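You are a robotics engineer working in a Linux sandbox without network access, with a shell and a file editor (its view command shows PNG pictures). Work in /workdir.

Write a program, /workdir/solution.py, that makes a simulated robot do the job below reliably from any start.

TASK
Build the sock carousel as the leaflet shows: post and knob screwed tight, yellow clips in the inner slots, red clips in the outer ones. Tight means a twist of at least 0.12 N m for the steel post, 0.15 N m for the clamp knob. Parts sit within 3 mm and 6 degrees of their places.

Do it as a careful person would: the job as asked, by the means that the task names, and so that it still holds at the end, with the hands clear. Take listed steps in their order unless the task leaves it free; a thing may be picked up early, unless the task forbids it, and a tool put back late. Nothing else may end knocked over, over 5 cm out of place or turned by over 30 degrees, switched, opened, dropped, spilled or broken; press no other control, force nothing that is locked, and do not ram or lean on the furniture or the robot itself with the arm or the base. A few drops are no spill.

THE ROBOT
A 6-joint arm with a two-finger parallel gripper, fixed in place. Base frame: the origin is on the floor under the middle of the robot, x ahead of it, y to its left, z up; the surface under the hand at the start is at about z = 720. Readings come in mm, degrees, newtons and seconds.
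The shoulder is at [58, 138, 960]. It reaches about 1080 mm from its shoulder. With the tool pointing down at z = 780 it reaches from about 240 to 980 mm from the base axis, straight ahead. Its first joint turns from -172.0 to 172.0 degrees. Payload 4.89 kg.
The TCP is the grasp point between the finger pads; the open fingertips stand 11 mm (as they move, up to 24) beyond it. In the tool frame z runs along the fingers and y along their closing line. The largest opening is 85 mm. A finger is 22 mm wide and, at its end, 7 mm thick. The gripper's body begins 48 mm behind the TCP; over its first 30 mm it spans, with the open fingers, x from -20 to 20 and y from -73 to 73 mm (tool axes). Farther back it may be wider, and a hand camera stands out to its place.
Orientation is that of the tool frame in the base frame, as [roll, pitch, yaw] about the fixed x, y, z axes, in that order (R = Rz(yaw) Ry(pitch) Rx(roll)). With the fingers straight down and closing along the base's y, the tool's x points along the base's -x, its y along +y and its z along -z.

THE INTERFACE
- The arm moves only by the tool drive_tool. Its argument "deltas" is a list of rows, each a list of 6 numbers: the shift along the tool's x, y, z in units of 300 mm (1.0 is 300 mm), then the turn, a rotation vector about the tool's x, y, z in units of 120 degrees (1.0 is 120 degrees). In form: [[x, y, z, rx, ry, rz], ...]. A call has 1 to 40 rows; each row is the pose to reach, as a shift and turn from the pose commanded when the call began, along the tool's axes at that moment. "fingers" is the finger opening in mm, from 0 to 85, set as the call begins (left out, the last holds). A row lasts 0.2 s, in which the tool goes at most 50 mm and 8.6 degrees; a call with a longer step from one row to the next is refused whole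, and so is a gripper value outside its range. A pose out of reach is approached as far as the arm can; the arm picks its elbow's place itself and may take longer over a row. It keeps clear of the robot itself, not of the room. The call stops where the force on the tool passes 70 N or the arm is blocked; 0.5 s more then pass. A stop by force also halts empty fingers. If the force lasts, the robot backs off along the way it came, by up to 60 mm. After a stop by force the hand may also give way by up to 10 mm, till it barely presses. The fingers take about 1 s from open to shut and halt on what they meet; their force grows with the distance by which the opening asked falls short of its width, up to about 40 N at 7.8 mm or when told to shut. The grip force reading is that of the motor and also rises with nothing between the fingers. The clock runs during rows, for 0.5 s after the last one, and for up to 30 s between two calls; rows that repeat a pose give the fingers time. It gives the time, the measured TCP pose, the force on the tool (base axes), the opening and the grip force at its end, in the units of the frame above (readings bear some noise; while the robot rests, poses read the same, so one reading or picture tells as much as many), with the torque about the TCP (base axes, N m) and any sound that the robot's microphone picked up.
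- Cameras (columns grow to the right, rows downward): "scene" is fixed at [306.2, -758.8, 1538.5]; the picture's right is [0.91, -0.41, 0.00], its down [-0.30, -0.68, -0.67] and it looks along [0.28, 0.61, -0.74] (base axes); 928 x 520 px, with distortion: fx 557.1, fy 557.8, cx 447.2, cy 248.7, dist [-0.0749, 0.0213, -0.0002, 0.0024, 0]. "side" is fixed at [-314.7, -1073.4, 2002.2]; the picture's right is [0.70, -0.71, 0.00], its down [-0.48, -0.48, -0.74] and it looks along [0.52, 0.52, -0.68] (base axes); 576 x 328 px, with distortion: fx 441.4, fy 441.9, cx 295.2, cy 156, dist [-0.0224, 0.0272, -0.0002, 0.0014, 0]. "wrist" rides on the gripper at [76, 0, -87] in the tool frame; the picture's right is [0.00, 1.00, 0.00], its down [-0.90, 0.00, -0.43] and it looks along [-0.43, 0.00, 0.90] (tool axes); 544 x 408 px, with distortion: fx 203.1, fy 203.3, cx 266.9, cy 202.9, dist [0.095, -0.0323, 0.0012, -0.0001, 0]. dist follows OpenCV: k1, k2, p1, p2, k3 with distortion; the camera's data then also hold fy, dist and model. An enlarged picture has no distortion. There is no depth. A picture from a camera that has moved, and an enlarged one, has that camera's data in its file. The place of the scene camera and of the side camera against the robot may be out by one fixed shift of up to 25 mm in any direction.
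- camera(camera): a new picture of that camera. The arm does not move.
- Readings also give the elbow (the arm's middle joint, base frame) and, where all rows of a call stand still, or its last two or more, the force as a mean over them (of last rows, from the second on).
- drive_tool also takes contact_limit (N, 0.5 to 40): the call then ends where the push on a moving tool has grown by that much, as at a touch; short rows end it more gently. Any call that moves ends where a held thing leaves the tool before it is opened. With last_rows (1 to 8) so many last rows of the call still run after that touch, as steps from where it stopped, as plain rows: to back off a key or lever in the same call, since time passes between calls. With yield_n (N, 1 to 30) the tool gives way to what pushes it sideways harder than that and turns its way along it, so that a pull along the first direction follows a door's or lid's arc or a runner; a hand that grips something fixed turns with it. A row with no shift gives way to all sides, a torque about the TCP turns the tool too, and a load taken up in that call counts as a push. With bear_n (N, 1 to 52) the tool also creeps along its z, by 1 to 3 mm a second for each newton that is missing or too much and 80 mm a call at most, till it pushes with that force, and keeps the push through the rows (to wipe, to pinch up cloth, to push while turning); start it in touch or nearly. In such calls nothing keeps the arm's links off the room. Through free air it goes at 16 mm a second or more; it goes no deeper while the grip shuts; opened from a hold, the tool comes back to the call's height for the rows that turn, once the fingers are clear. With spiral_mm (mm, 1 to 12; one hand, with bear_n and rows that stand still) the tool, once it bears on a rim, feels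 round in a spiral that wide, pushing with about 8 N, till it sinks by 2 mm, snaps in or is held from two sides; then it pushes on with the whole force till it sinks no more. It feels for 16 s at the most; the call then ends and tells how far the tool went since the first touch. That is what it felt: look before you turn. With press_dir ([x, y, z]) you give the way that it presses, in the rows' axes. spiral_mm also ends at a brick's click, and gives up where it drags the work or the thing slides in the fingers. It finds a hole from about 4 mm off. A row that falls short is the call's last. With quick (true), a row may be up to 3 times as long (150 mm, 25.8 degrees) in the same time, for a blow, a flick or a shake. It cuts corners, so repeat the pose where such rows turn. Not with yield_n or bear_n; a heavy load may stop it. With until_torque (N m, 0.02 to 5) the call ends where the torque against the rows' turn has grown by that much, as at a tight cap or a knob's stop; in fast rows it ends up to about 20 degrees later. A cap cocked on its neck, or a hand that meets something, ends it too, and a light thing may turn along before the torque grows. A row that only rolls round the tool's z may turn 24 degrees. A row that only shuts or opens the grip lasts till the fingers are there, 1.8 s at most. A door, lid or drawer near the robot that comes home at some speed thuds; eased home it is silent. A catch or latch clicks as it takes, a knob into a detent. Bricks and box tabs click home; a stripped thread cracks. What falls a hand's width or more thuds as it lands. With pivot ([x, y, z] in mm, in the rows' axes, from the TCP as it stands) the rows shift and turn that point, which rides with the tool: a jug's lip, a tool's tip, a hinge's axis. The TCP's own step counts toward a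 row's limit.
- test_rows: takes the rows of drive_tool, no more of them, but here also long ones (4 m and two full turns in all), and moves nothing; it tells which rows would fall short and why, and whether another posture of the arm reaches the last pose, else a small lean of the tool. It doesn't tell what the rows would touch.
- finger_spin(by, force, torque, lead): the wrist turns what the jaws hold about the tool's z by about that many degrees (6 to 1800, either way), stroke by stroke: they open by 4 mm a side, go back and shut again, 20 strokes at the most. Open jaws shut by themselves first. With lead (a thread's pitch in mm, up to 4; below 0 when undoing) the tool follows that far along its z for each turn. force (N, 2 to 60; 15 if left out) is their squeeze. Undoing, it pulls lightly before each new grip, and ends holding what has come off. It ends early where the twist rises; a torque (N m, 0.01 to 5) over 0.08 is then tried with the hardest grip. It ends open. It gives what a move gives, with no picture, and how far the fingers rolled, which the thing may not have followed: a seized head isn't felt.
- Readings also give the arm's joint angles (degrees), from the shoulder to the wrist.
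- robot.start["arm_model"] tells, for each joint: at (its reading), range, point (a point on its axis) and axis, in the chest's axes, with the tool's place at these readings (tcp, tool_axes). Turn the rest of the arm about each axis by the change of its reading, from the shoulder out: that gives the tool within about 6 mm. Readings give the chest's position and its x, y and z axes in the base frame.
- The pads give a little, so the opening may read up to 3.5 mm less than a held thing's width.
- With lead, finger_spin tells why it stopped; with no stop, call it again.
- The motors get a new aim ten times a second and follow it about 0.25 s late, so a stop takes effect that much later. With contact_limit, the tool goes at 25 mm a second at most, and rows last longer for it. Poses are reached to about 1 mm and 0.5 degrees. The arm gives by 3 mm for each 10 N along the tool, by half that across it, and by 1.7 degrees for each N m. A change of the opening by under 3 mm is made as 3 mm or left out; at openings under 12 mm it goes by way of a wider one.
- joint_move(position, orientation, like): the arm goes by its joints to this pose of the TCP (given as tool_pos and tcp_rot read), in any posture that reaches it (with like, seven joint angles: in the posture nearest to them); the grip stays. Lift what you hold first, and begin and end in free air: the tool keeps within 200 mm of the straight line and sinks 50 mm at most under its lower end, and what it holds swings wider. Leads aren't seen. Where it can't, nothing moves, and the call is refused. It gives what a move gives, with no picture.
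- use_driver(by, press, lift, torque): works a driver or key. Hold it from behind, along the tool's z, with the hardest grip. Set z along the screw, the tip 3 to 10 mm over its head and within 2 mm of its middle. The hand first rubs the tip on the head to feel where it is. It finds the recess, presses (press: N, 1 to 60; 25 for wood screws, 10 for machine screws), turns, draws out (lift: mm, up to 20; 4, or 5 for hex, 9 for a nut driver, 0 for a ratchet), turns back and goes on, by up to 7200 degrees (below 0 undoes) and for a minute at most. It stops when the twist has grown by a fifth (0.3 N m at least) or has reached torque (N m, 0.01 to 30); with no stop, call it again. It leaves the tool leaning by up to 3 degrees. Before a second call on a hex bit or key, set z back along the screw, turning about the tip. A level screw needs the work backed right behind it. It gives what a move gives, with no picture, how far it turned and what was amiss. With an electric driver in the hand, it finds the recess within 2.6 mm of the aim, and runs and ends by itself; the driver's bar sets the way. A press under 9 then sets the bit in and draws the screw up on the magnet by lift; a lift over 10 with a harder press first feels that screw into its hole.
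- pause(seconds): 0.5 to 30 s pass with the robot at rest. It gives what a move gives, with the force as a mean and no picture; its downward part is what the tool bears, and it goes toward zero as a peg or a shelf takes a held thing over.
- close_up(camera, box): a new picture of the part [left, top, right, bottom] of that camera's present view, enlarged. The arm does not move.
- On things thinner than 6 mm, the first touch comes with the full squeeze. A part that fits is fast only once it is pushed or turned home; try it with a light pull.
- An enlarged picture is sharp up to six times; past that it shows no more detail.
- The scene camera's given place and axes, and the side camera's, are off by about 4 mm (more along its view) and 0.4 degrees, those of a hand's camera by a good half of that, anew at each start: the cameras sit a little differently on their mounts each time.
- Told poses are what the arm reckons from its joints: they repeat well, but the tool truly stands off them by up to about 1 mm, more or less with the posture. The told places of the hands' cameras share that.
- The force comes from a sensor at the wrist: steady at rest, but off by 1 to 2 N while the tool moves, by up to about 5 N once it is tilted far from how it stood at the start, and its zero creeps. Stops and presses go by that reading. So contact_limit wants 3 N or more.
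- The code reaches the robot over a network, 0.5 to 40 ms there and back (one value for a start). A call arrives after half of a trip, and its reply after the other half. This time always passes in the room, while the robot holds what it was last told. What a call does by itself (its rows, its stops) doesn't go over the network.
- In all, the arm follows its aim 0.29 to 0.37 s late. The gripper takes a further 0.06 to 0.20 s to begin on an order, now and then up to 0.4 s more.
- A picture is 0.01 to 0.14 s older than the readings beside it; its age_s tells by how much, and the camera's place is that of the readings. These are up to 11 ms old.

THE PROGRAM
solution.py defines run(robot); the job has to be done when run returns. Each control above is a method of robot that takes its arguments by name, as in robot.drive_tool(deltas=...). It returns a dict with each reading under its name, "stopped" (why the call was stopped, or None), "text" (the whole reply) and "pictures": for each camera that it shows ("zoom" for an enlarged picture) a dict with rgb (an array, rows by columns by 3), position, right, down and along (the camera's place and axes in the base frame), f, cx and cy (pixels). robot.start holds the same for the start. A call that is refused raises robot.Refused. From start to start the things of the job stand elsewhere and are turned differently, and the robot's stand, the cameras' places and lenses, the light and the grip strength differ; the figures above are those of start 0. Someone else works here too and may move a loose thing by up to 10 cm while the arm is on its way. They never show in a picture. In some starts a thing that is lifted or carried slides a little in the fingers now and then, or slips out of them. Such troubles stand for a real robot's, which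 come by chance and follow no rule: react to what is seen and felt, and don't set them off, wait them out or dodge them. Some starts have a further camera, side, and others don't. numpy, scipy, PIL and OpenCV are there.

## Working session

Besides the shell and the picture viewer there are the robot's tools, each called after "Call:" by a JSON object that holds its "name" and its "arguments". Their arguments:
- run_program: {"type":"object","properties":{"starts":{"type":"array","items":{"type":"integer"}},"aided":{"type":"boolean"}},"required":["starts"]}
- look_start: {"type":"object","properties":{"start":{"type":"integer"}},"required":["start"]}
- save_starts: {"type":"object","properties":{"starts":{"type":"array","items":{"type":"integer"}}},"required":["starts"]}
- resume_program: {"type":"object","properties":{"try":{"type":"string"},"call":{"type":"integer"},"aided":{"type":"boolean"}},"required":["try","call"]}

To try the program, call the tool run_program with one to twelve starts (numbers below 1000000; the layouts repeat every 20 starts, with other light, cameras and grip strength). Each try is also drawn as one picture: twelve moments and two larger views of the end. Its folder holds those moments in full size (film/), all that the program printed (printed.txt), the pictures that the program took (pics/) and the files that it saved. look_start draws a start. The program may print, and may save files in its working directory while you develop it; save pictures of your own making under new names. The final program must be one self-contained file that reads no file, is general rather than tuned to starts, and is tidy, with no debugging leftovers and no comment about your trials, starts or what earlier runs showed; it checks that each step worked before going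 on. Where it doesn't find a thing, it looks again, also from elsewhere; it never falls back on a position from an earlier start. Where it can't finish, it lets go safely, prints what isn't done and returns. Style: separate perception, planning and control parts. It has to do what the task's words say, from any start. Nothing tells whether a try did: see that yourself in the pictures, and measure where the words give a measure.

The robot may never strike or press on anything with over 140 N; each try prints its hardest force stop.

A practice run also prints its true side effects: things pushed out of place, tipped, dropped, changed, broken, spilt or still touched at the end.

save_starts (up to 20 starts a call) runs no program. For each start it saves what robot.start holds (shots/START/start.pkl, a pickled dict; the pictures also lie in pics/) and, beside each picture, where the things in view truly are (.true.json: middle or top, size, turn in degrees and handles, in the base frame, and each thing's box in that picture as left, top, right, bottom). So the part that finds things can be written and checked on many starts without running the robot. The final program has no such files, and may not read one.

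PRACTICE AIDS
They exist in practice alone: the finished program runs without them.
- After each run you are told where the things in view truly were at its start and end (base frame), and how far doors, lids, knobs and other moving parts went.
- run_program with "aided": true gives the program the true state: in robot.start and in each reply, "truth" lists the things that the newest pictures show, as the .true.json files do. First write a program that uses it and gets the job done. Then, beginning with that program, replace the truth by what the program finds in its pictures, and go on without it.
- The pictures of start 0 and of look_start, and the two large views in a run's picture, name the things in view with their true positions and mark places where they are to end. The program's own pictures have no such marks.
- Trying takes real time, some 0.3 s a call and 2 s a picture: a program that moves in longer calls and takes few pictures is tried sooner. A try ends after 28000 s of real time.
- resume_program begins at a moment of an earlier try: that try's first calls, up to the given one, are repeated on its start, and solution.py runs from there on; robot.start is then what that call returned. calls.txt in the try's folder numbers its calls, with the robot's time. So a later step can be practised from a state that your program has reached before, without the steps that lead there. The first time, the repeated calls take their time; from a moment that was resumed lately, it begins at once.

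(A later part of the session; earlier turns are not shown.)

```bash
cd /workdir && cat src/d_planning.py
```

```text
# ======================================================================================
# Planning
# ======================================================================================
HOVER = 70.0        # how far the hand stands back from a grip while it looks
LIFT = 55.0         # how far a thing is raised once it is gripped
ROOM = 20.0         # clearance kept on the way
SAG = 10.0          # further clearance for a load, which may slide down


class Reach:
    """The arm's kinematics, with the elbow up and the wrist as it starts."""
    ROLL_LIMIT = 166.0

    def __init__(self, start):
        model = start["arm_model"]
        chest = Pose(start["chest position"], np.transpose(start["chest axes"]))
        points, axes = chest(model["point"]), np.array(model["axis"]) @ chest.R.T
        self.base = points[0]
        self.sides = (points - self.base) @ axes[1]
        flat = points - np.outer(self.sides, axes[1])
        self.upper, self.fore = np.linalg.norm(flat[3] - flat[1]), np.linalg.norm(flat[4] - flat[3])
        self.wrist = abs((points[6] - points[5]) @ axes[5])
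        self.hand = (chest(model["tcp"]) - points[5]) @ axes[6]

    def posture(self, p, R):
        """The wrist's two corners, the arm's plane, its span and the last joint's angle, for many poses at once."""
        wrist = p - self.hand * R[..., 2]
        out = wrist - self.base
        swing = np.arctan2(out[..., 1], out[..., 0]) - np.arcsin(
            np.minimum(self.sides[5] / np.hypot(out[..., 0], out[..., 1]), 1))
        across = np.stack([-np.sin(swing), np.cos(swing), 0 * swing], -1)
        back = np.cross(across, R[..., 2])
        bend = np.linalg.norm(back, axis=-1)
        corner = wrist + self.wrist * back / np.maximum(bend, 1e-6)[..., None]
        span = np.linalg.norm(corner - self.sides[5] * across - self.base, axis=-1)
        roll = np.degrees(np.arctan2(-(back * R[..., 1]).sum(-1), (back * R[..., 0]).sum(-1)))
        return Posture(wrist, corner, across, bend, span, roll)

    def strain(self, p, R):
        """0 for an easy pose, more towards the arm's limits, and inf beyond them."""
        posture, longest = self.posture(p, R), self.upper + self.fore - 10
        able = (posture.span < longest) & (posture.span > 230) & (posture.bend > 0.45)
        effort = 3 * ramp(posture.span, longest - 50, longest) + 2 * ramp(posture.bend, 0.8, 0.45)
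        effort = effort + 2 * ramp(abs(posture.roll), 130, self.ROLL_LIMIT) + (posture.roll / 150) ** 2
        return np.where(able & (abs(posture.roll) < self.ROLL_LIMIT), effort, np.inf)

    def reaches(self, tool, spare=0.0):
        posture = self.posture(tool.p, tool.R)
        return 220 < posture.span < self.upper + self.fore - 4 - spare and posture.bend > 0.4

    def roll(self, tool):
        return float(self.posture(tool.p, tool.R).roll)

    def rolled(self, tool, roll):
        """The same place and direction of the tool, with the last joint at this angle."""
        return tool @ upright((0, 0, 0), roll - self.roll(tool))

    def links(self, tool):
        """The arm's links, each as two ends and a radius."""
        wrist, corner, across, _, span, _ = self.posture(tool.p, tool.R)
        end = corner - (self.sides[5] - self.sides[4]) * across
        line = unit(end - self.sides[4] * across - self.base)
        along = min((self.upper ** 2 - self.fore ** 2 + span ** 2) / (2 * span), self.upper)
        elbow = self.base + along * line + np.sqrt(self.upper ** 2 - along ** 2) * np.cross(line, across)
        return [(tool(-175 * Z), wrist - 15 * tool.R[:, 2], 45), (wrist, corner, 48), (corner, end - 12 * across, 50),
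                (end, elbow + self.sides[3] * across, 48),
                (elbow + self.sides[1] * across, self.base + self.sides[1] * across, 62)]

    def sweep(self, start, goal):
        """Closely spaced poses from one to another, round the base, with the last joint turning evenly."""
        rolls = self.roll(start), self.roll(goal)
        a, b = start.p - self.base, goal.p - self.base
        count = int(max(np.linalg.norm(b - a) / 14, abs(rolls[1] - rolls[0]) / 2.5,
                        angle_between(start.R[:, 2], goal.R[:, 2]) / 2.5)) + 1
        poses = []
        for share in np.linspace(0, 1, count + 1)[1:]:
            def between(first, last):
                return first + share * (last - first)

            radius, turn = between(np.hypot(*a[:2]), np.hypot(*b[:2])), between(bearing(a), bearing(b))
            along = between(rotation((turn - bearing(a)) * Z) @ start.R[:, 2],
                            rotation((turn - bearing(b)) * Z) @ goal.R[:, 2])
            tool = Pose(self.base + radius * heading(turn) + between(a[2], b[2]) * Z,
                        axes_from(along, heading(turn + 90)))
            poses.append(self.rolled(tool, between(*rolls)))
        return poses


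Posture = collections.namedtuple("Posture", "wrist corner across bend span roll")
Grip = collections.namedtuple("Grip", "tool held width dislike")
Grip.__doc__ = "The tool's pose in a part's frame as the fingers shut and once they hold it, and the part's width."
Route = collections.namedtuple("Route", "cost grip opening goal final")


def pinches(shape, width, face, spots, leans, depths, turns=(0,), frame=Pose(), sides=(1,), dislike=0.0):
    """Grips that close along the frame's y on a face (a rectangle in its x and z).

    The fingers come from above, leaning about y, and reach a depth beyond each spot (x, z).
    """
    tip, face = finger_tip(width), rectangle(*face).astype(np.float32)
    pad = np.insert(rectangle(-11, 11, tip - 36, tip), 1, 0, axis=1)
    boxes = np.vstack([finger_boxes(width + 1.5), BODY_BOXES + [[-3.0], [3.0]]])
    found = []
    for (x, z), lean, depth, side in itertools.product(spots, leans, depths, sides):
        along = rotation(lean * Y) @ -Z
        tool = Pose(np.array([x, 0, z]) + along * (depth - tip), axes_from(along, side * Y))
        area = cv2.intersectConvexConvex(pad.dot(tool.R.T)[:, ::2].astype(np.float32) + tool.p[::2].astype(np.float32),
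                                         face)[0]
        if area > 25 and box_distance((frame @ tool).inv()(shape.cloud), boxes) > 0:
            found.append((frame @ tool, area))
    most = max(area for _, area in found)
    tools = [(upright((0, 0, 0), turn) @ tool, area) for tool, area in found for turn in turns]
    return [Grip(tool, tool, width, dislike + min(0.8 * (most / area - 1), 5)) for tool, area in tools]


def arm_grips():
    leans, grips = np.arange(-180, 180, 15) + 0.0, []
    for along, side in itertools.product((33, 48, 70, 94, 128), (1, -1)):
        dislike = (along - 33) / 18 + 4 * (side < 0)
        across = pinches(ARM, 24, (22, 141, -10, 0), [(along, -5)], np.append(leans, (5, -5, 10, -10)), (8, 3, -2, -6),
                         sides=(side,), dislike=dislike)
        askew = [grip._replace(tool=grip.tool.turned(roll * X, about=(0, 0, -5)), dislike=grip.dislike + 3)
                 for grip in across for roll in (-18, 18) if grip.tool.R[2, 2] < -0.8]
        edgewise = pinches(ARM, 10, (22, 141, -12, 12), [(along, 0)], leans, (9, 2), sides=(side,),
                           frame=Pose(-5 * Z, rotation(90 * X)), dislike=dislike + 4)
        grips += across + askew + edgewise
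    return grips


def clip_grips(shape):
    leans = np.arange(-90, 91, 10) + 0.0
    return (pinches(shape, 18, (-11, 11, 1, 11), [(0, 6)], leans, (4, 0), (0, 180))
            + pinches(shape, 26, (-7, 7, 1, 11), [(0, 6)], leans, (4, 0), (0, 180), upright((0, 0, 0), 90), dislike=3))


@functools.lru_cache(None)
def grips_of(shape):
    """All the ways to hold a shape, and the same as arrays."""
    around, every_way, slanted = np.arange(0, 360, 15), np.arange(-180, 180, 15) + 0.0, np.arange(-40, 41, 8) + 0.0
    grips = {
        FOOT: lambda: pinches(FOOT, 8, (-3, 3, 24, 36), [(0, 30)], slanted, (4.5, 1), around),
        POST: lambda: pinches(POST, 8, (-3, 3, 122, 183), [(0, 150)], every_way, (12,), around)
        + pinches(POST, 8, (-3, 3, 122, 183), [(0, 180)], (0, -10, 10), (24, 14, 5.5), around, dislike=1)
        + pinches(POST, 22, (-3, 3, 0, 120), [(0, 100)], every_way, (8, 3), around),
        HUB: lambda: pinches(HUB, 58, (-3, 3, 1, 31), [(0, 18)], every_way, (9, 4), around),
        COVER: lambda: pinches(COVER, 56, (-3, 3, 1, 9), [(0, 5), (-6, 5), (6, 5)], slanted, (3.2, 1.5, -0.5), around),
        KNOB: lambda: pinches(KNOB, 33, (-5, 5, 4, 17), [(0, 11)], every_way, (8, 5, 2), range(0, 360, 36)),
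        ARM: arm_grips,
    }.get(shape, lambda: clip_grips(shape))()
    return grips, np.array([grip.dislike for grip in grips])


class Obstacles:
    """The table and the things on it, as far as they are in the way."""
    HAND_CORES = np.array([(0, 0, -110, 36), (0, 45, -72, 18), (0, -45, -72, 18), (50, 0, -102, 19),
                           (84, 0, -102, 19), (0, 0, -175, 45), (0, 0, -225, 45)], float)

    def __init__(self, things, level, reach):
        self.level, self.reach = level, reach
        points = np.vstack([thing.cloud for thing in things] + [[0, 0, -1000.0]])
        self.points = points[np.argsort(points[:, 2])]
        self.tree, self.heights = cKDTree(self.points), self.points[:, 2].copy()

    def over(self, height):
        return self.points[np.searchsorted(self.heights, height):]

    def clearance(self, tool, gap, load=None):
        """The room round the hand, the arm and a load (points in the tool's frame)."""
        boxes = np.vstack([finger_boxes(gap), BODY_BOXES + [[-4.0], [4.0]]])
        lowest = tool.p[2] + (boxes * tool.R[2]).min(1).sum(1).min()
        room = min(lowest - self.level, 1.5 * ROOM)
        if room < -2:
            return room
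        near = self.over(lowest - room)
        near = tool.inv()(near[abs(near[:, 1] - tool.p[1]) < 200])
        near = near[((near > boxes[:, 0].min(0) - room - 2) & (near < boxes[:, 1].max(0) + room + 2)).all(1)]
        room = min(room, box_distance(near, boxes))
        for a, b, radius in self.reach.links(tool):
            near = self.over(min(a[2], b[2]) - radius - 8 - room)[::4]
            room = min(room, segment_distance(near, a, b).min(initial=a[2] - self.level) - radius - 8)
        if load is not None:
            points = tool(load)
            room = min(room, self.tree.query(points, distance_upper_bound=2 * ROOM)[0].min() - SAG,
                       points[:, 2].min() - self.level - SAG)
        return room

    def crowd(self, tool):
        """A quick test of whether something lies well inside the hand, there or on its way up."""
        centres = tool(self.HAND_CORES[:, :3]) + np.outer((0, 60, 120), Z)[:, None]
        return (self.tree.query(centres, distance_upper_bound=45)[0] < self.HAND_CORES[:, 3]).any()

    def overhang(self, points):
        """Whether anything is in the way of points that rise."""
        high = self.over(points[:, 2].max() + 25)
        return len(high) > 0 and cKDTree(high[:, :2]).query(points[::3, :2])[0].min() < 9

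    def above(self, tool, height):
        """The pose raised to a height, and drawn in as far as the arm needs."""
        raised = tool.shifted(max(height - tool.p[2], 0) * Z)
        inward = -heading(bearing(tool.p - self.reach.base))
        for _ in range(30 if raised.p[2] > tool.p[2] else 0):
            if self.reach.reaches(raised, 15):
                break
            raised = raised.shifted(10 * inward)
        return raised

    def way(self, start, goal, gap, load=None):
        """The legs of the lowest clear way from one pose to another, or None."""
        ends = [(end.p, self.clearance(end, gap, load) - 1.5) for end in (start, goal)]

        def clear(tool, wanted):
            needed = min([wanted] + [room + 0.2 * max(np.linalg.norm(tool.p - p) - 70, 0) for p, room in ends])
            return self.reach.reaches(tool) and self.clearance(tool, gap, load) >= needed

        heights = np.arange(min(start.p[2], goal.p[2], self.level + 479), self.level + 480, 35)
        for wanted, height in itertools.product((ROOM, 10, 4), heights):
            corners = [start, self.above(start, height), self.above(goal, height), goal]
            legs = [self.reach.sweep(a, b) for a, b in zip(corners, corners[1:]) if max(a.apart(b)) > 0.01]
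            if all(clear(tool, wanted) for leg in legs for tool in leg[::-2]):
                return legs
        return None


def awkwardness(reach, p, R, rise):
    """The cost of many tool poses, from which the tool must also rise and draw back."""
    lean = np.degrees(np.arccos(np.clip(-R[:, 2, 2], -1, 1)))
    glance = np.degrees(np.arccos(np.clip(-R[:, 2] @ HAND_CAMERA.R[:, 2], -1, 1)))
    cost = (lean / 22) ** 2 + (R[:, 2, 1] / 0.25) ** 2 + (np.maximum(glance - 50, 0) / 15) ** 2
    strain = np.max([reach.strain(p + shift, R) for shift in (0, max(rise + 40, LIFT) * Z, -HOVER * R[..., 2])], axis=0)
    return np.where(lean < 95, cost + strain, np.inf)


class Stance:
    """What it costs to hold a shape by each of its grips while it stands at one of some poses.

    rise is how far it must be lifted along its z to come free; None for a thing that is picked up where it lies.
    """

    def __init__(self, shape, poses, obstacles, rise=None):
        self.shape, self.grips, self.poses, self.obstacles = shape, grips_of(shape)[0], poses, obstacles
        self.tools = [grip.tool if rise is None else grip.held for grip in self.grips]
        own_p, own_R = np.array([tool.p for tool in self.tools]), np.array([tool.R for tool in self.tools])
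        self.bound = np.column_stack([awkwardness(obstacles.reach, pose(own_p), pose.R @ own_R, rise or 0)
                                      for pose in poses])
        self.known = {}

    def check(self, number, pose):
        """The cost of the tightness round one grip, and the opening that suits it."""
        tool, width, room = pose @ self.tools[number], self.grips[number].width, self.obstacles.clearance
        hover = tool @ Pose(-HOVER * Z)
        if self.obstacles.crowd(tool) or self.obstacles.crowd(hover) or (shut := room(tool, width)) < 1:
            return np.inf, None
        overhead = min(room(end.shifted(rise * Z), width + 8) for end in (tool, hover) for rise in (45, 90, 135))
        for opening, cost in ((width + 14, 0), (width + 8, 1)) if overhead > 6 else ():
            opened = min(room(tool @ Pose(-back * Z), opening) for back in (0, 20, 45, HOVER))
            if opened >= 1:
                return cost + 2 * ramp(min(shut + 3, opened), 9, 1) + 2 * ramp(overhead, ROOM, 6), opening
        return np.inf, None

    def best(self, number):
        """The cost, opening and pose that are best for one grip."""
        if number not in self.known:
            best = np.inf, None, None
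            for column in np.argsort(self.bound[number])[:8]:
                if self.bound[number, column] + 0.5 >= best[0]:
                    break
                cost, opening = self.check(number, self.poses[column])
                if self.bound[number, column] + cost < best[0]:
                    best = self.bound[number, column] + cost, opening, self.poses[column]
            self.known[number] = best
        return self.known[number]

    def is_open(self):
        """Whether there is any grip at all."""
        bound = self.bound.min(1) + grips_of(self.shape)[1]
        return any(self.best(number)[0] < np.inf for number in np.argsort(bound)[:1500])


def transfer(source, target, dislike, ceiling=np.inf, final=True):
    """The cheapest grip that works in two stances."""
    bound = dislike + source.bound.min(1) + target.bound.min(1)
    best, passed = Route(ceiling, None, None, None, final), 0
    for number in np.argsort(bound)[:1500]:
        if bound[number] + 0.5 >= best.cost or passed > 25:
            break
        cost, opening, _ = source.best(number)
        if cost + dislike[number] + target.bound[number].min() < best.cost:
            more, _, goal = target.best(number)
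            passed += more < np.inf
            if dislike[number] + cost + more < best.cost:
                best = Route(dislike[number] + cost + more, source.grips[number], opening, goal, final)
    return best


class World:
    """Everything that is known about the table, and the plans that follow from it."""
    REGRIP_COST = 9.0

    def __init__(self, reach):
        self.reach, self.level, self.table, self.things = reach, TABLE_HEIGHT, None, []
        self.shunned, self.doubted = [], []

    def all(self, shape, fitted=None):
        return [thing for thing in self.things if thing.shape is shape and fitted in (None, thing.fitted)]

    def carousel(self):
        return [thing for thing in self.things if thing.fitted]

    def loose(self):
        return [thing for thing in self.things if thing.shape in PARTS and not thing.fitted]

    def move_carousel(self, motion):
        for thing in self.carousel():
            thing.pose = motion @ thing.pose

    def settle(self, thing, pose):
        """Takes a new measure of a fitted part, and moves along what must have gone with it."""
        shift = (pose(thing.shape.centre) - thing.middle) * (1, 1, 0)
        if thing.shape is not ARM and np.linalg.norm(shift) > 1.5:
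            self.move_carousel(Pose(shift))
        motion = pose @ thing.pose.inv()
        carried = {HUB: (ARM,), ARM: CLIP_SLOTS}.get(thing.shape, ())
        for other in [other for other in self.carousel() if other.shape in carried
                      and (thing.shape is HUB or np.linalg.norm((other.middle - thing.middle)[:2]) < 60)]:
            other.pose = motion @ other.pose
        thing.pose = pose

    def obstacles(self, *without):
        return Obstacles([thing for thing in self.things if thing not in without], self.level, self.reach)

    def dislike(self, shape):
        """The grips' own costs, and more for those near one that has failed."""
        grips, dislike = grips_of(shape)
        for failed in (grip for other, grip in self.shunned if other is shape):
            dislike = dislike + [4.0 * (np.trace(grip.tool.R.T @ failed.tool.R) > 2.9) for grip in grips]
        return dislike

    def route(self, thing, goals, rise):
        """How to take a thing to one of its goals or, failing that, to a place where it can be gripped anew."""
        shape, obstacles, dislike = thing.shape, self.obstacles(thing), self.dislike(thing.shape)
        if obstacles.overhang(thing.cloud):
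            return None
        source, target = Stance(shape, [thing.pose], obstacles), Stance(shape, goals, obstacles, rise)
        best = transfer(source, target, dislike)
        total = best.cost
        if total > self.REGRIP_COST + 6 and shape in LAYOVERS and source.is_open():
            for pose in (pose for rest in LAYOVERS[shape]
                         for pose in self.layovers(thing, shape.resting(rotation(rest)), 30 if any(rest) else 360)):
                ceiling = total - self.REGRIP_COST
                onward = transfer(Stance(shape, [pose], obstacles), target, dislike, ceiling)
                if onward.grip is not None:
                    first = transfer(source, Stance(shape, [pose], obstacles, 0), 0.4 * dislike,
                                     ceiling - onward.cost, final=False)
                    if first.grip is not None:
                        best, total = first, first.cost + onward.cost + self.REGRIP_COST
        return best if best.grip is not None else None

    def ground(self, without, margin):
        """Spots on the table at least a margin from its edges, and how far each is from the things on it."""
        spots = np.mgrid[300:900:15, -600:600:15].reshape(2, -1).T.astype(float)
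        spots = spots[[cv2.pointPolygonTest(self.table, tuple(spot), True) > margin for spot in spots]]
        flat = np.vstack([thing.cloud[::2, :2] for thing in self.things if thing not in without])
        return np.insert(spots, 2, self.level, axis=1), cKDTree(flat).query(spots)[0]

    def layovers(self, thing, rest, step=30):
        """Poses in free places of the table in which a thing can be left for a moment."""
        spots, room = self.ground([thing], thing.shape.radius + 25)
        radius = np.hypot(*spots[:, :2].T)
        worth = np.minimum(room, 150) - 0.4 * np.maximum(abs(radius - 640) - 90, 0)
        worth -= 0.03 * np.linalg.norm(spots - thing.middle, axis=1)
        span, poses = np.linalg.norm(rest(thing.shape.corners)[:, :2], axis=1).max(), []
        for _ in range(2):
            best = worth.argmax()
            worth[np.linalg.norm(spots - spots[best], axis=1) < 150] = -np.inf
            poses += [upright(spots[best], yaw) @ rest for yaw in range(0, 360, step) if span + 8 < room[best]]
        return poses

    def fitting(self, poses, in_hand, width, rise):
        """Of some poses for the thing in hand, the one that suits its grip best; None if none does."""
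        obstacles, best = self.obstacles(), (np.inf, None)
        for pose in poses:
            tool = pose @ in_hand.inv()
            cost = float(awkwardness(self.reach, tool.p[None], tool.R[None], rise)[0])
            if cost < best[0] and min(obstacles.clearance(tool @ Pose(-back * Z), width + 8)
                                      for back in (0, 25, HOVER)) > -1:
                best = cost, pose
        return best[1]

    def spare_pose(self, thing, in_hand, width):
        """Where the thing in hand can be set down as it is held; None if nowhere."""
        shape = thing.shape
        rests = [shape.resting(rotation(rest)) for rest in LAYOVERS.get(shape, ())] + shape.rests
        poses = (self.fitting(self.layovers(thing, rest), in_hand, width, 0) for rest in rests)
        return next((pose for pose in poses if pose is not None), None)

    def waiting_pose(self, tool, aside, marks, shape, in_hand, gap):
        """A pose near a given one from which the camera sees some marks past the fingers and what they hold."""
        obstacles, load = self.obstacles(), in_hand(shape.cloud[::3])
        away = upright((0, 0, 0), bearing(marks.mean(0) - tool(HAND_CAMERA.p)))
        best = 0.0, tool
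        for farther, sideways, up in ((0, 0, 0), (25, 0, 5), (0, 35, 5), (0, -35, 5), (25, 45, 25), (25, -45, 25)):
            pose = tool.shifted(away((aside + farther, sideways, up)))
            local = pose.inv()(marks)
            seen = HAND_CAMERA.inv()(local)
            hidden = behind_hand(local, gap) | behind(in_hand.inv()(HAND_CAMERA.p), in_hand.inv()(local), shape.boxes)
            share = ((abs(seen[:, :2]) < seen[:, 2:] * (1.0, 0.8)).all(1) & ~hidden).mean()
            if share > best[0] + 0.1 and self.reach.reaches(pose, 4) and obstacles.clearance(pose, gap, load) > 4 - SAG:
                best = share, pose
            if best[0] > 0.7:
                break
        return best[1]

    def hindrance(self, spots, wanted):
        """How much the carousel would hinder the job at each spot; only the wanted things can't wait for a move."""
        radius = np.hypot(*spots[:, :2].T)
        cost, later = (np.maximum(radius - 770, 0) / 35) ** 2 + (np.maximum(520 - radius, 0) / 35) ** 2, 0
        for thing in self.loose():
            nearness = ramp(np.linalg.norm((spots - thing.middle)[:, :2], axis=1), 260, 160) ** 2
            cost = cost + nearness * (12 if thing in wanted else 1.0 * (thing.shape is ARM))
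            later = later + nearness * 4 * (thing.shape not in (POST, HUB, ARM))
        for thing in self.all(LEAFLET):
            high = thing.cloud[thing.cloud[:, 2] > self.level + 115, :2]
            cost = cost + 20 * ramp(cKDTree(high).query(spots[:, :2])[0], 260, 160) ** 2
        return cost + np.minimum(later, 4)

    def better_site(self, wanted):
        """A place that is worth carrying the carousel to, and how high to lift it on the way; None if none is."""
        here = self.all(FOOT)[0].pose.p
        spots, room = self.ground(self.carousel(), 90)
        far = np.linalg.norm(spots - here, axis=1)
        cost = self.hindrance(spots, wanted) + 2.5 + far / 120 + 1.5 * ramp(room, 110, 82)
        cost[(room < 82) | (far < 35)] = np.inf
        low = self.obstacles(*self.carousel()).points[::3]
        best = self.hindrance(here[None], wanted)[0], None
        for number in np.argsort(cost)[:300]:
            under = low[segment_distance(low * (1, 1, 0), here * (1, 1, 0), spots[number] * (1, 1, 0)) < 78]
            over = max(under[:, 2].max(initial=0) - self.level, 0)
            if over < 45 and cost[number] + 8 * bool(over) < best[0]:
                best = cost[number] + 8 * bool(over), (spots[number], over)
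        return best[1]

    def handle(self):
        """The part by which the carousel is carried."""
        return (self.all(KNOB, fitted=True) or self.all(POST, fitted=True) or self.all(FOOT))[0]

    def carrying_route(self, site):
        handle = self.handle()
        goal = handle.pose.shifted((site - self.all(FOOT)[0].pose.p) * (1, 1, 0))
        route = transfer(Stance(handle.shape, [handle.pose], self.obstacles(handle)),
                         Stance(handle.shape, [goal], self.obstacles(*self.carousel()), 0), self.dislike(handle.shape))
        return route if route.grip is not None else None

    def viewpoint(self, point, distance, now, gap, yaws=None, leans=(0, -20, 20, -40), load=None):
        """A pose near the present one from which the hand camera sees a point, or None."""
        obstacles, ray = self.obstacles(), unit((-0.3, 0, 1))
        facing = bearing(-now.R[:, 0])
        yaws = facing + np.array([0, 30, -30, 60, -60, 100, -100, 140, -140, 180]) if yaws is None else yaws
        for farther, lean, yaw in itertools.product((0, 60, 140), leans, yaws):
            R = pointing_down(yaw) @ rotation(lean * Y)
            tool = Pose(point - R @ (HAND_CAMERA.p + (distance + farther) * ray), R)
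            if self.reach.strain(tool.p, R) < np.inf and obstacles.clearance(tool, gap, load) > 15:
                return tool
        return None


LAYOVERS = {POST: [(0, 0, 0)], HUB: [(0, 0, 0), ON_SIDE], ARM: [(0, 10.4, 0), (0, -90, 0)], COVER: [(0, 0, 0)],
            KNOB: [(0, 0, 0), ON_SIDE]}
```

```bash
cd /workdir && cat src/e_control.py src/f_scout.py
```

```text
# ======================================================================================
# Control
# ======================================================================================
class Trouble(Exception):
    """Something did not go as planned, and the table has to be looked over again."""


class Hand:
    """Moves the tool, works the fingers and takes pictures."""
    ROW_SHIFT, ROW_TURN, ROW_ROLL, MOST_ROWS = 46.0, 8.2, 23.0, 40

    def __init__(self, robot, lens):
        self.robot, self.lens = robot, lens
        self.read(robot.start)
        self.camera = robot.start["pictures"]["wrist"]

    def read(self, reply):
        self.tool = Pose(reply["tool_pos"], Rotation.from_euler("xyz", reply["tcp_rot"], degrees=True).as_matrix())
        self.gap, self.force, self.torque = reply["finger_gap"], np.array(reply["ft_force"]), np.array(reply["torque"])
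        self.stopped = reply["stopped"]

    def send(self, rows, **options):
        """Rows of shifts in mm and turns in degrees; tells whether they all ran."""
        deltas = (np.array(rows, float) / (300, 300, 300, 120, 120, 120)).tolist()
        try:
            self.read(self.robot.drive_tool(deltas=deltas, **options))
        except self.robot.Refused as refusal:
            raise Trouble(f"a move was refused ({refusal})") from None
        return not self.stopped

    def follow(self, poses, **options):
        """One row for each pose, in as many calls as it takes."""
        while poses:
            steps, poses = [self.tool.inv() @ pose for pose in poses[:self.MOST_ROWS]], poses[self.MOST_ROWS:]
            if not self.send([np.concatenate([step.p, rotation_vector(step.R)]) for step in steps], **options):
                return False
        return True

    def along(self, legs, pace=1.0, **options):
        """Follows closely spaced poses in rows as long as is allowed, and eases into the last."""
        poses, last = [], self.tool
        for leg in legs:
            for pose, following in zip(leg, leg[1:] + [None]):
                if following is None or max(np.divide(last.apart(following), (self.ROW_SHIFT, self.ROW_TURN))) > pace:
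                    poses.append(pose)
                    last = pose
        if not poses:
            return True
        return self.follow(poses[:-1] + [([self.tool] + poses)[-2].towards(last, 0.75), last, last], **options)

    def line(self, goal, step, start=None):
        start = start or self.tool
        count = int(max(np.divide(start.apart(goal), (step, 6.0)))) + 1
        return [start.towards(goal, share) for share in np.linspace(0, 1, count + 1)[1:]]

    def move(self, *goals, step=30.0, **options):
        """Straight to each goal in turn; tells whether nothing stopped it."""
        poses = []
        for goal in goals:
            poses += self.line(goal, step, poses[-1] if poses else None)
        return self.follow(poses + poses[-1:], **options)

    def set_fingers(self, opening):
        self.send([np.zeros(6)], fingers=float(np.clip(opening, 0, 85)))
        return self.gap

    def roll(self, angle, advance=0.0, step=ROW_ROLL, **options):
        """Turns about the tool's z while going along it; tells whether nothing stopped it."""
        count = int(np.ceil(abs(angle) / step))
        return self.send(np.outer(np.arange(1, count + 1) / count, (0, 0, advance, 0, 0, angle)), **options)

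    def feel_in(self, direction, width, force):
        """Presses along a direction and feels round for a hole."""
        self.send(np.zeros((2, 6)), bear_n=force, spiral_mm=width, press_dir=(self.tool.R.T @ direction).tolist())

    def wide_view(self):
        height, width = self.camera["rgb"].shape[:2]
        return self.view_box(self.camera["cx"], 0.285 * height, 0.285 * width)

    def view(self, points, margin=12.0):
        """An enlarged picture that takes in the points and a margin round them."""
        height, width = self.camera["rgb"].shape[:2]
        seen = (self.tool @ HAND_CAMERA).inv()(points)
        depth = np.maximum(seen[:, 2:], 30)
        rays = np.clip(seen[:, :2] / depth, -1.5, 1.5)
        square = np.minimum((rays ** 2).sum(1, keepdims=True), 2)
        bulge = 1 + self.camera["dist"][0] * square + self.camera["dist"][1] * square ** 2
        pixels = rays * bulge * self.camera["f"] + (self.camera["cx"], self.camera["cy"])
        spare = margin * self.camera["f"] / depth
        low = np.clip((pixels - spare).min(0), 0, (width, height))
        high = np.clip((pixels + spare).max(0), 0, (width, height))
        return self.view_box(*(low + high) / 2, max((high - low) * (1, width / height)) / 2)

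    def view_box(self, column, row, half_width):
        size = np.array(self.camera["rgb"].shape[1::-1])
        half = np.clip(half_width / size[0], 1 / 10, 1 / 2.2) * size
        middle = np.clip((column, row), half, size - half)
        corners = np.concatenate([middle - half, middle + half]).astype(int).tolist()
        return View(self.robot.close_up(camera="wrist", box=corners)["pictures"]["zoom"], self.lens, self.tool, self.gap)


class Mover:
    """Takes the hand, and what it holds, round the things on the table."""

    def __init__(self, hand, world):
        self.hand, self.world = hand, world
        self.held = self.grip = self.in_hand = None

    @property
    def held_pose(self):
        return self.hand.tool @ self.in_hand

    @property
    def load(self):
        return self.in_hand(self.held.shape.cloud[::3]) if self.held else None

    def travel(self, goal, opening=None):
        options = {} if opening is None or self.held else {"fingers": float(opening)}
        legs = self.world.obstacles().way(self.hand.tool, goal, max([self.hand.gap, *options.values()]), self.load)
        if legs is None:
            raise Trouble("there is no clear way")
        self.hand.along(legs, **options)
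        self.check_hold()
        if max(self.hand.tool.apart(goal)) > 6:
            raise Trouble(f"the hand did not get there ({self.hand.stopped})")

    def holds(self):
        """Whether something is in the fingers, by their opening."""
        if self.held and self.hand.stopped:
            self.hand.set_fingers(0)
        if self.held and self.hand.gap < max(self.grip.width - 5, 0.55 * self.grip.width):
            self.held = None
        return self.held is not None

    def check_hold(self):
        thing = self.held
        if thing and not self.holds():
            raise Trouble(f"the {thing.shape.name} has left the fingers")

    def take(self, thing, grip, tool):
        """Goes in from the hovering pose and shuts the fingers on a thing."""
        self.hand.move(tool, step=10, contact_limit=6)
        if self.hand.tool.apart(tool)[0] > 3 or abs(self.hand.set_fingers(0) - grip.width) > 3:
            self.hand.set_fingers(grip.width + 12)
            self.back_off()
            self.world.shunned.append((thing.shape, grip))
            raise Trouble(f"the fingers did not get hold of the {thing.shape.name}")
        self.held, self.grip, self.in_hand = thing, grip, grip.held.inv()

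    def let_go(self):
        self.held = None
        self.hand.set_fingers(self.grip.width + 12)
        self.back_off()

    def back_off(self, distance=HOVER):
        self.hand.move(self.hand.tool @ Pose(-distance * Z))

    def withdraw(self):
        """Lowers what is still held onto what lies under it, lets go, and raises the hand."""
        if self.held:
            self.hand.move(self.hand.tool.shifted((self.world.level - self.hand.tool.p[2]) * Z), step=5, contact_limit=4)
            self.let_go()
        self.hand.move(self.world.obstacles().above(self.hand.tool, self.world.level + 340))

    def view_held(self):
        return self.hand.view(self.held_pose(self.held.shape.corners))

    def view(self, points=None, margin=12.0):
        """A picture of the points, or a wide one, with the thing in hand left out."""
        view = self.hand.wide_view() if points is None else self.hand.view(points, margin)
        if self.held:
            view.screen_off(self.held.shape, self.held_pose)
        return view


# ======================================================================================
# Looking: where the hand camera goes, and what is made of its pictures
# ======================================================================================
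class Scout:
    """Keeps the world's picture of the table up to date."""
    ROUND = [(28, 570, 0), (-8, 570, 0), (-44, 570, 0), (-42, 830, -20), (-10, 830, -20), (22, 830, -20)]
    OTHER_ROUND = [(42, 700, -8), (10, 690, -8), (-26, 690, -8), (-58, 700, -8), (-26, 480, 0), (10, 480, 0)]

    def __init__(self, mover):
        self.mover, self.hand, self.world = mover, mover.hand, mover.world
        self.lens = self.hand.lens

    def tour(self, stops):
        """Wide pictures from above: each stop is a bearing, a radius and a lean."""
        views = []
        for turn, radius, lean in stops:
            tool = Pose(radius * heading(turn) + (self.world.level + 370) * Z, pointing_down(turn) @ rotation(lean * Y))
            if self.world.obstacles().clearance(tool, 85, self.mover.load) > ROOM:
                self.mover.travel(tool, 85)
                views.append(self.mover.view())
        return views

    def first_survey(self):
        views = self.tour(self.ROUND)
        self.lens.balance(views)
        self.take_stock(views, usual=True)
        self.calibrate()
        self.world.things = [thing for thing in self.world.things if thing.shape not in PARTS]
        self.survey(views)
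        if not self.world.all(FOOT):
            raise Trouble("the foot is not in view")

    def survey(self, views=None):
        """Looks the whole table over, and once more from elsewhere if something is missing."""
        views = views or self.tour(self.ROUND)
        if not self.take_stock(views, usual=True) and not self.take_stock(views):
            self.take_stock(views + self.tour(self.OTHER_ROUND))

    def take_stock(self, views, usual=False):
        """Finds everything anew, in its usual attitude or in any; tells whether nothing is missing."""
        world, plan = self.world, Plan(views, self.world.level, (760, -100), 760)
        world.table = plan.table() if world.table is None else world.table
        if world.table is None:
            raise Trouble("the table is not in view")
        allowed = plan.within(world.table, 8)
        leaflet = plan.leaflet(world.table)
        leaflets = world.all(LEAFLET) if leaflet is None else [Thing(LEAFLET, leaflet)]
        for thing in leaflets:
            allowed &= ~plan.covered([Thing(LEAFLET_SHADE, thing.pose)])
        complete = self.find_carousel(plan, allowed)
        found = world.carousel() + leaflets
        for shape, count in FIXTURES.items():
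            seen = detect(plan, shape, shape.rests, allowed, count, found, least=0.15)
            found += [Thing(shape, thing.pose) for thing in (seen if len(seen) == count else world.all(shape) or seen)]
        found += [thing for thing in world.loose() if self.is_still_there(thing, views)]
        held = [self.mover.held] if self.mover.held else []
        for shape, count in PARTS.items():
            count -= sum(thing.shape is shape for thing in found + held)
            rests = shape.rests[:1 + (shape is ARM)] if usual else shape.rests
            seen = post_in_stand(views, found, world.doubted) if count and shape is POST else []
            if count > len(seen) and not (usual and shape is POST):
                look = POST_GLEAM if shape is POST else shape
                seen = detect(plan, look, rests, allowed, count, found, 0.55, world.doubted)
            found += [Thing(shape, thing.pose) for thing in seen]
            complete &= len(seen) >= count
        world.things = found
        return complete

    def is_still_there(self, thing, views):
        """Measures a loose thing again; what no view shows is taken to be where it was."""
        fit = fit_loose(thing, views_of(views, thing.look, thing.pose), self.world.level)
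        if fit.support > 0.55:
            thing.pose = fit.pose
        return fit.support > 0.55 or fit.seen < 10

    def find_carousel(self, plan, allowed):
        """Finds the foot, moves what is built on it along, and leaves that out of the plan."""
        world = self.world
        seen = detect(plan, FOOT, FOOT.rests, allowed, 1, least=0.3)
        if seen and not world.all(FOOT):
            world.things.append(Thing(FOOT, upright(seen[0].pose.p)))
            world.things[-1].fitted = True
        elif seen and self.follow_foot(seen[0], 3.0):
            self.find_turn(plan.views)
        for view, thing in itertools.product(plan.views, world.carousel()[1:]):
            view.screen_off(thing.shape, thing.pose)
        plan.maps.clear()
        return bool(seen)

    def follow_foot(self, fit, tolerance):
        """Shifts the carousel to where the foot is seen, if that is farther off than the tolerance."""
        shift = (fit.pose.p - self.world.all(FOOT)[0].pose.p) * (1, 1, 0)
        if np.linalg.norm(shift) > tolerance:
            self.world.move_carousel(Pose(shift))
        return np.linalg.norm(shift) > tolerance

    def find_turn(self, views):
        """Finds how the hub and what it carries are turned on the post; tells whether that went well."""
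        hubs, arms = self.world.all(HUB, fitted=True), self.world.all(ARM, fitted=True)
        if not hubs:
            return True
        hub = hubs[0].pose
        shape = Shape("arms", "white", [(hub.inv() @ arm.pose)(solid) for arm in arms for solid in ARM.solids[:6]]
                      ) if arms else HUB
        best = None
        for turn in sorted(np.arange(-180, 180, 9) if 0 < len(arms) < 5 else np.arange(-36, 36, 9), key=abs):
            guess = hub.turned(turn * Z)
            fit = Fit(shape, guess, views_of(views, shape, guess), (2, 2, 1, 0.5, 0.5, 8), upright(hub.p), reach=12)
            best = fit if best is None or fit.support > best.support else best
            if best.support > 0.75:
                break
        if best.support > 0.4:
            turn = Pose().turned(wrap(best.pose.yaw - hub.yaw) * Z, about=hub.p)
            self.world.move_carousel(turn)
        return best.support > 0.4

    def find_carousel_again(self):
        """Measures the carousel from above, after it has been moved or turned."""
        foot = self.world.all(FOOT)[0]
        self.look_at(foot.pose(100 * Z), 330)
        self.sight_foot(self.mover.view(foot.pose(FOOT.corners), 20), 0.0)
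        if self.world.all(HUB, fitted=True) and not self.find_turn([self.mover.view()]):
            raise Trouble("the arms are not seen")

    def look_at(self, point, distance, yaws=None):
        tool = self.world.viewpoint(point, distance, self.hand.tool, self.hand.gap, yaws, load=self.mover.load)
        if tool is None:
            raise Trouble("there is no place to look from")
        self.mover.travel(tool)

    def calibrate(self):
        """Learns how the camera sits on the hand, from views of the hub from several sides."""
        for hub in self.world.all(HUB):
            outward, views = bearing(hub.middle), []
            for yaw, lean in ((0, -22), (0, 20), (85, 0), (-95, 0)):
                tool = self.world.viewpoint(hub.middle, 175, self.hand.tool, 85, [outward + yaw], (lean, lean - 15))
                if tool is not None:
                    self.mover.travel(tool)
                    views.append(self.hand.view(hub.pose(HUB.corners), 20))
            if len(views) > 2:
                guess = hub.pose.shifted((self.world.level - hub.cloud[:, 2].min()) * Z)
                fit = Fit(HUB, guess, views, (8, 8, 2.5, 0.2, 0.2, 8), reach=6, calibrate=True)
                if min(edges.matched.mean() if len(edges.offset) else 0 for edges in fit.found) > 0.6:
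                    self.lens.correction = self.lens.correction @ fit.mount
                    self.world.level += (fit.middle - guess(HUB.centre))[2]
                    return

    def sight(self, thing):
        """Measures a loose thing from where the hand is."""
        fit = fit_loose(thing, [self.mover.view(thing.marks, 16)], self.world.level)
        if fit.support < 0.55 or fit.seen < 40:
            self.world.things.remove(thing)
            self.world.doubted.append(thing)
            raise Trouble(f"the {thing.shape.name} is not where it was")
        thing.pose = fit.pose

    def sight_in_hand(self, view=None, floor=-np.inf):
        """Measures how the thing in hand lies between the fingers, but for what is below the floor."""
        mover, view = self.mover, view or self.mover.view_held()
        fit = fit_held(mover.held.shape, mover.held_pose, view, floor)
        is_seen = fit.support > 0.5 and fit.seen > 20
        if is_seen:
            mover.in_hand = view.tool.inv() @ fit.pose
        view.screen_off(mover.held.shape, mover.held_pose)
        return is_seen

    def sight_joint(self, bearer, marks):
        """Measures the part in hand and the one it goes onto in one picture."""
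        held = self.mover.held.shape
        view = self.hand.view(np.vstack([self.mover.held_pose(held.corners), marks]), 8)
        if not self.sight_in_hand(view):
            raise Trouble(f"the {held.name} is not seen in the fingers")
        slack = {HUB: (1, 1, 0.5, 1, 1, 5), ARM: (1.5, 1.5, 0.7, 0.5, 0.5, 2)}.get(bearer.shape, (3, 3, 0.5, 0.2, 0.2, 0))
        fit = self.sight_fitted(view, bearer, slack, 0.3)
        if fit is None:
            raise Trouble(f"the {bearer.shape.name} is not where it was")
        self.world.settle(bearer, fit.pose)

    def screen_carousel(self, view, thing):
        """Leaves out of a view whatever of the carousel stands higher than a thing."""
        for other in self.world.carousel():
            if other.top > thing.top + 5:
                view.screen_off(other.shape, other.pose, thing.top)

    def sight_foot(self, view, tolerance=1.5):
        foot = self.world.all(FOOT)[0]
        self.screen_carousel(view, foot)
        fit = Fit(FOOT, foot.pose, [view], (6, 6, 0.7, 0.2, 0.2, 0), reach=8)
        if fit.support < 0.35 or fit.seen < 40:
            raise Trouble("the foot is not where it was")
        self.follow_foot(fit, tolerance)

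    def sight_handle(self):
        """Measures the part by which the carousel is carried."""
        handle = self.world.handle()
        view = self.mover.view(handle.marks, 16)
        fit = self.sight_fitted(view, handle, (4, 4, 0.7, 0.2, 0.2, 0))
        if fit is None:
            raise Trouble(f"the {handle.shape.name} is not where it was")
        self.world.move_carousel(Pose((fit.middle - handle.pose(fit.shape.centre)) * (1, 1, 0)))

    def sight_fitted(self, view, thing, slack, least=0.4):
        """Measures a part of the carousel."""
        shape, floor = thing.shape, -np.inf
        if shape is POST:
            covered = self.world.all(HUB, fitted=True)
            shape, floor = POST_TOP, covered[0].pose.p[2] + 34 if covered else floor
        elif shape is ARM or shape in CLIP_SLOTS:
            floor = thing.pose.p[2] - (11 if shape is ARM else 0.5)
        self.screen_carousel(view, thing)
        fit = Fit(shape, thing.pose, [view], slack, upright(thing.pose.p, thing.pose.yaw), 4, floor)
        if fit.support < least + 0.25:
            fit = best_fit([fit, Fit(shape, thing.pose, [view], np.multiply(slack, 2), fit.anchor, 10, floor)])
        return fit if fit.support > least and fit.seen > 12 else None

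    def sits(self, thing, view):
        """The fit of a part that is seen in its place on the carousel, or None."""
        view.screen = None
        fit = self.sight_fitted(view, thing, (2, 2, 2, 2, 2, 3 * bool(thing.shape.period)), 0.35)
        return fit if fit is not None and np.linalg.norm(fit.middle - thing.pose(fit.shape.centre)) < 5 else None

    def confirm(self, thing):
        """Looks at a part on the carousel, from elsewhere too if need be; gives its fit or None."""
        for turn in (None, 70, -140):
            if turn is not None:
                yaws = bearing(-self.hand.tool.R[:, 0]) + turn + np.array([0, 40, -40, 180, 140, -140])
                self.look_at(thing.marks.mean(0), 170, yaws)
            if (fit := self.sits(thing, self.hand.view(thing.marks))) is not None:
                return fit
        return None

    def inspect(self):
        """Looks the finished carousel over from above; gives the clips that are not in their places."""
        doubtful = [thing for thing in self.world.carousel() if thing.shape in CLIP_SLOTS]
        middle = self.world.all(FOOT)[0].pose(COVER_SEAT * Z)
        for turn in (0, 110):
            if doubtful:
                self.look_at(middle, 310, bearing(-self.hand.tool.R[:, 0]) + turn * np.array([1, -1, 0.6, -0.6, 0]))
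                view = self.hand.view(middle + np.insert(circle(CAROUSEL_RADIUS, 8), 2, 0, axis=1), 0)
                doubtful = [thing for thing in doubtful if self.sits(thing, view) is None]
        return [thing for thing in doubtful if self.confirm(thing) is None]
```

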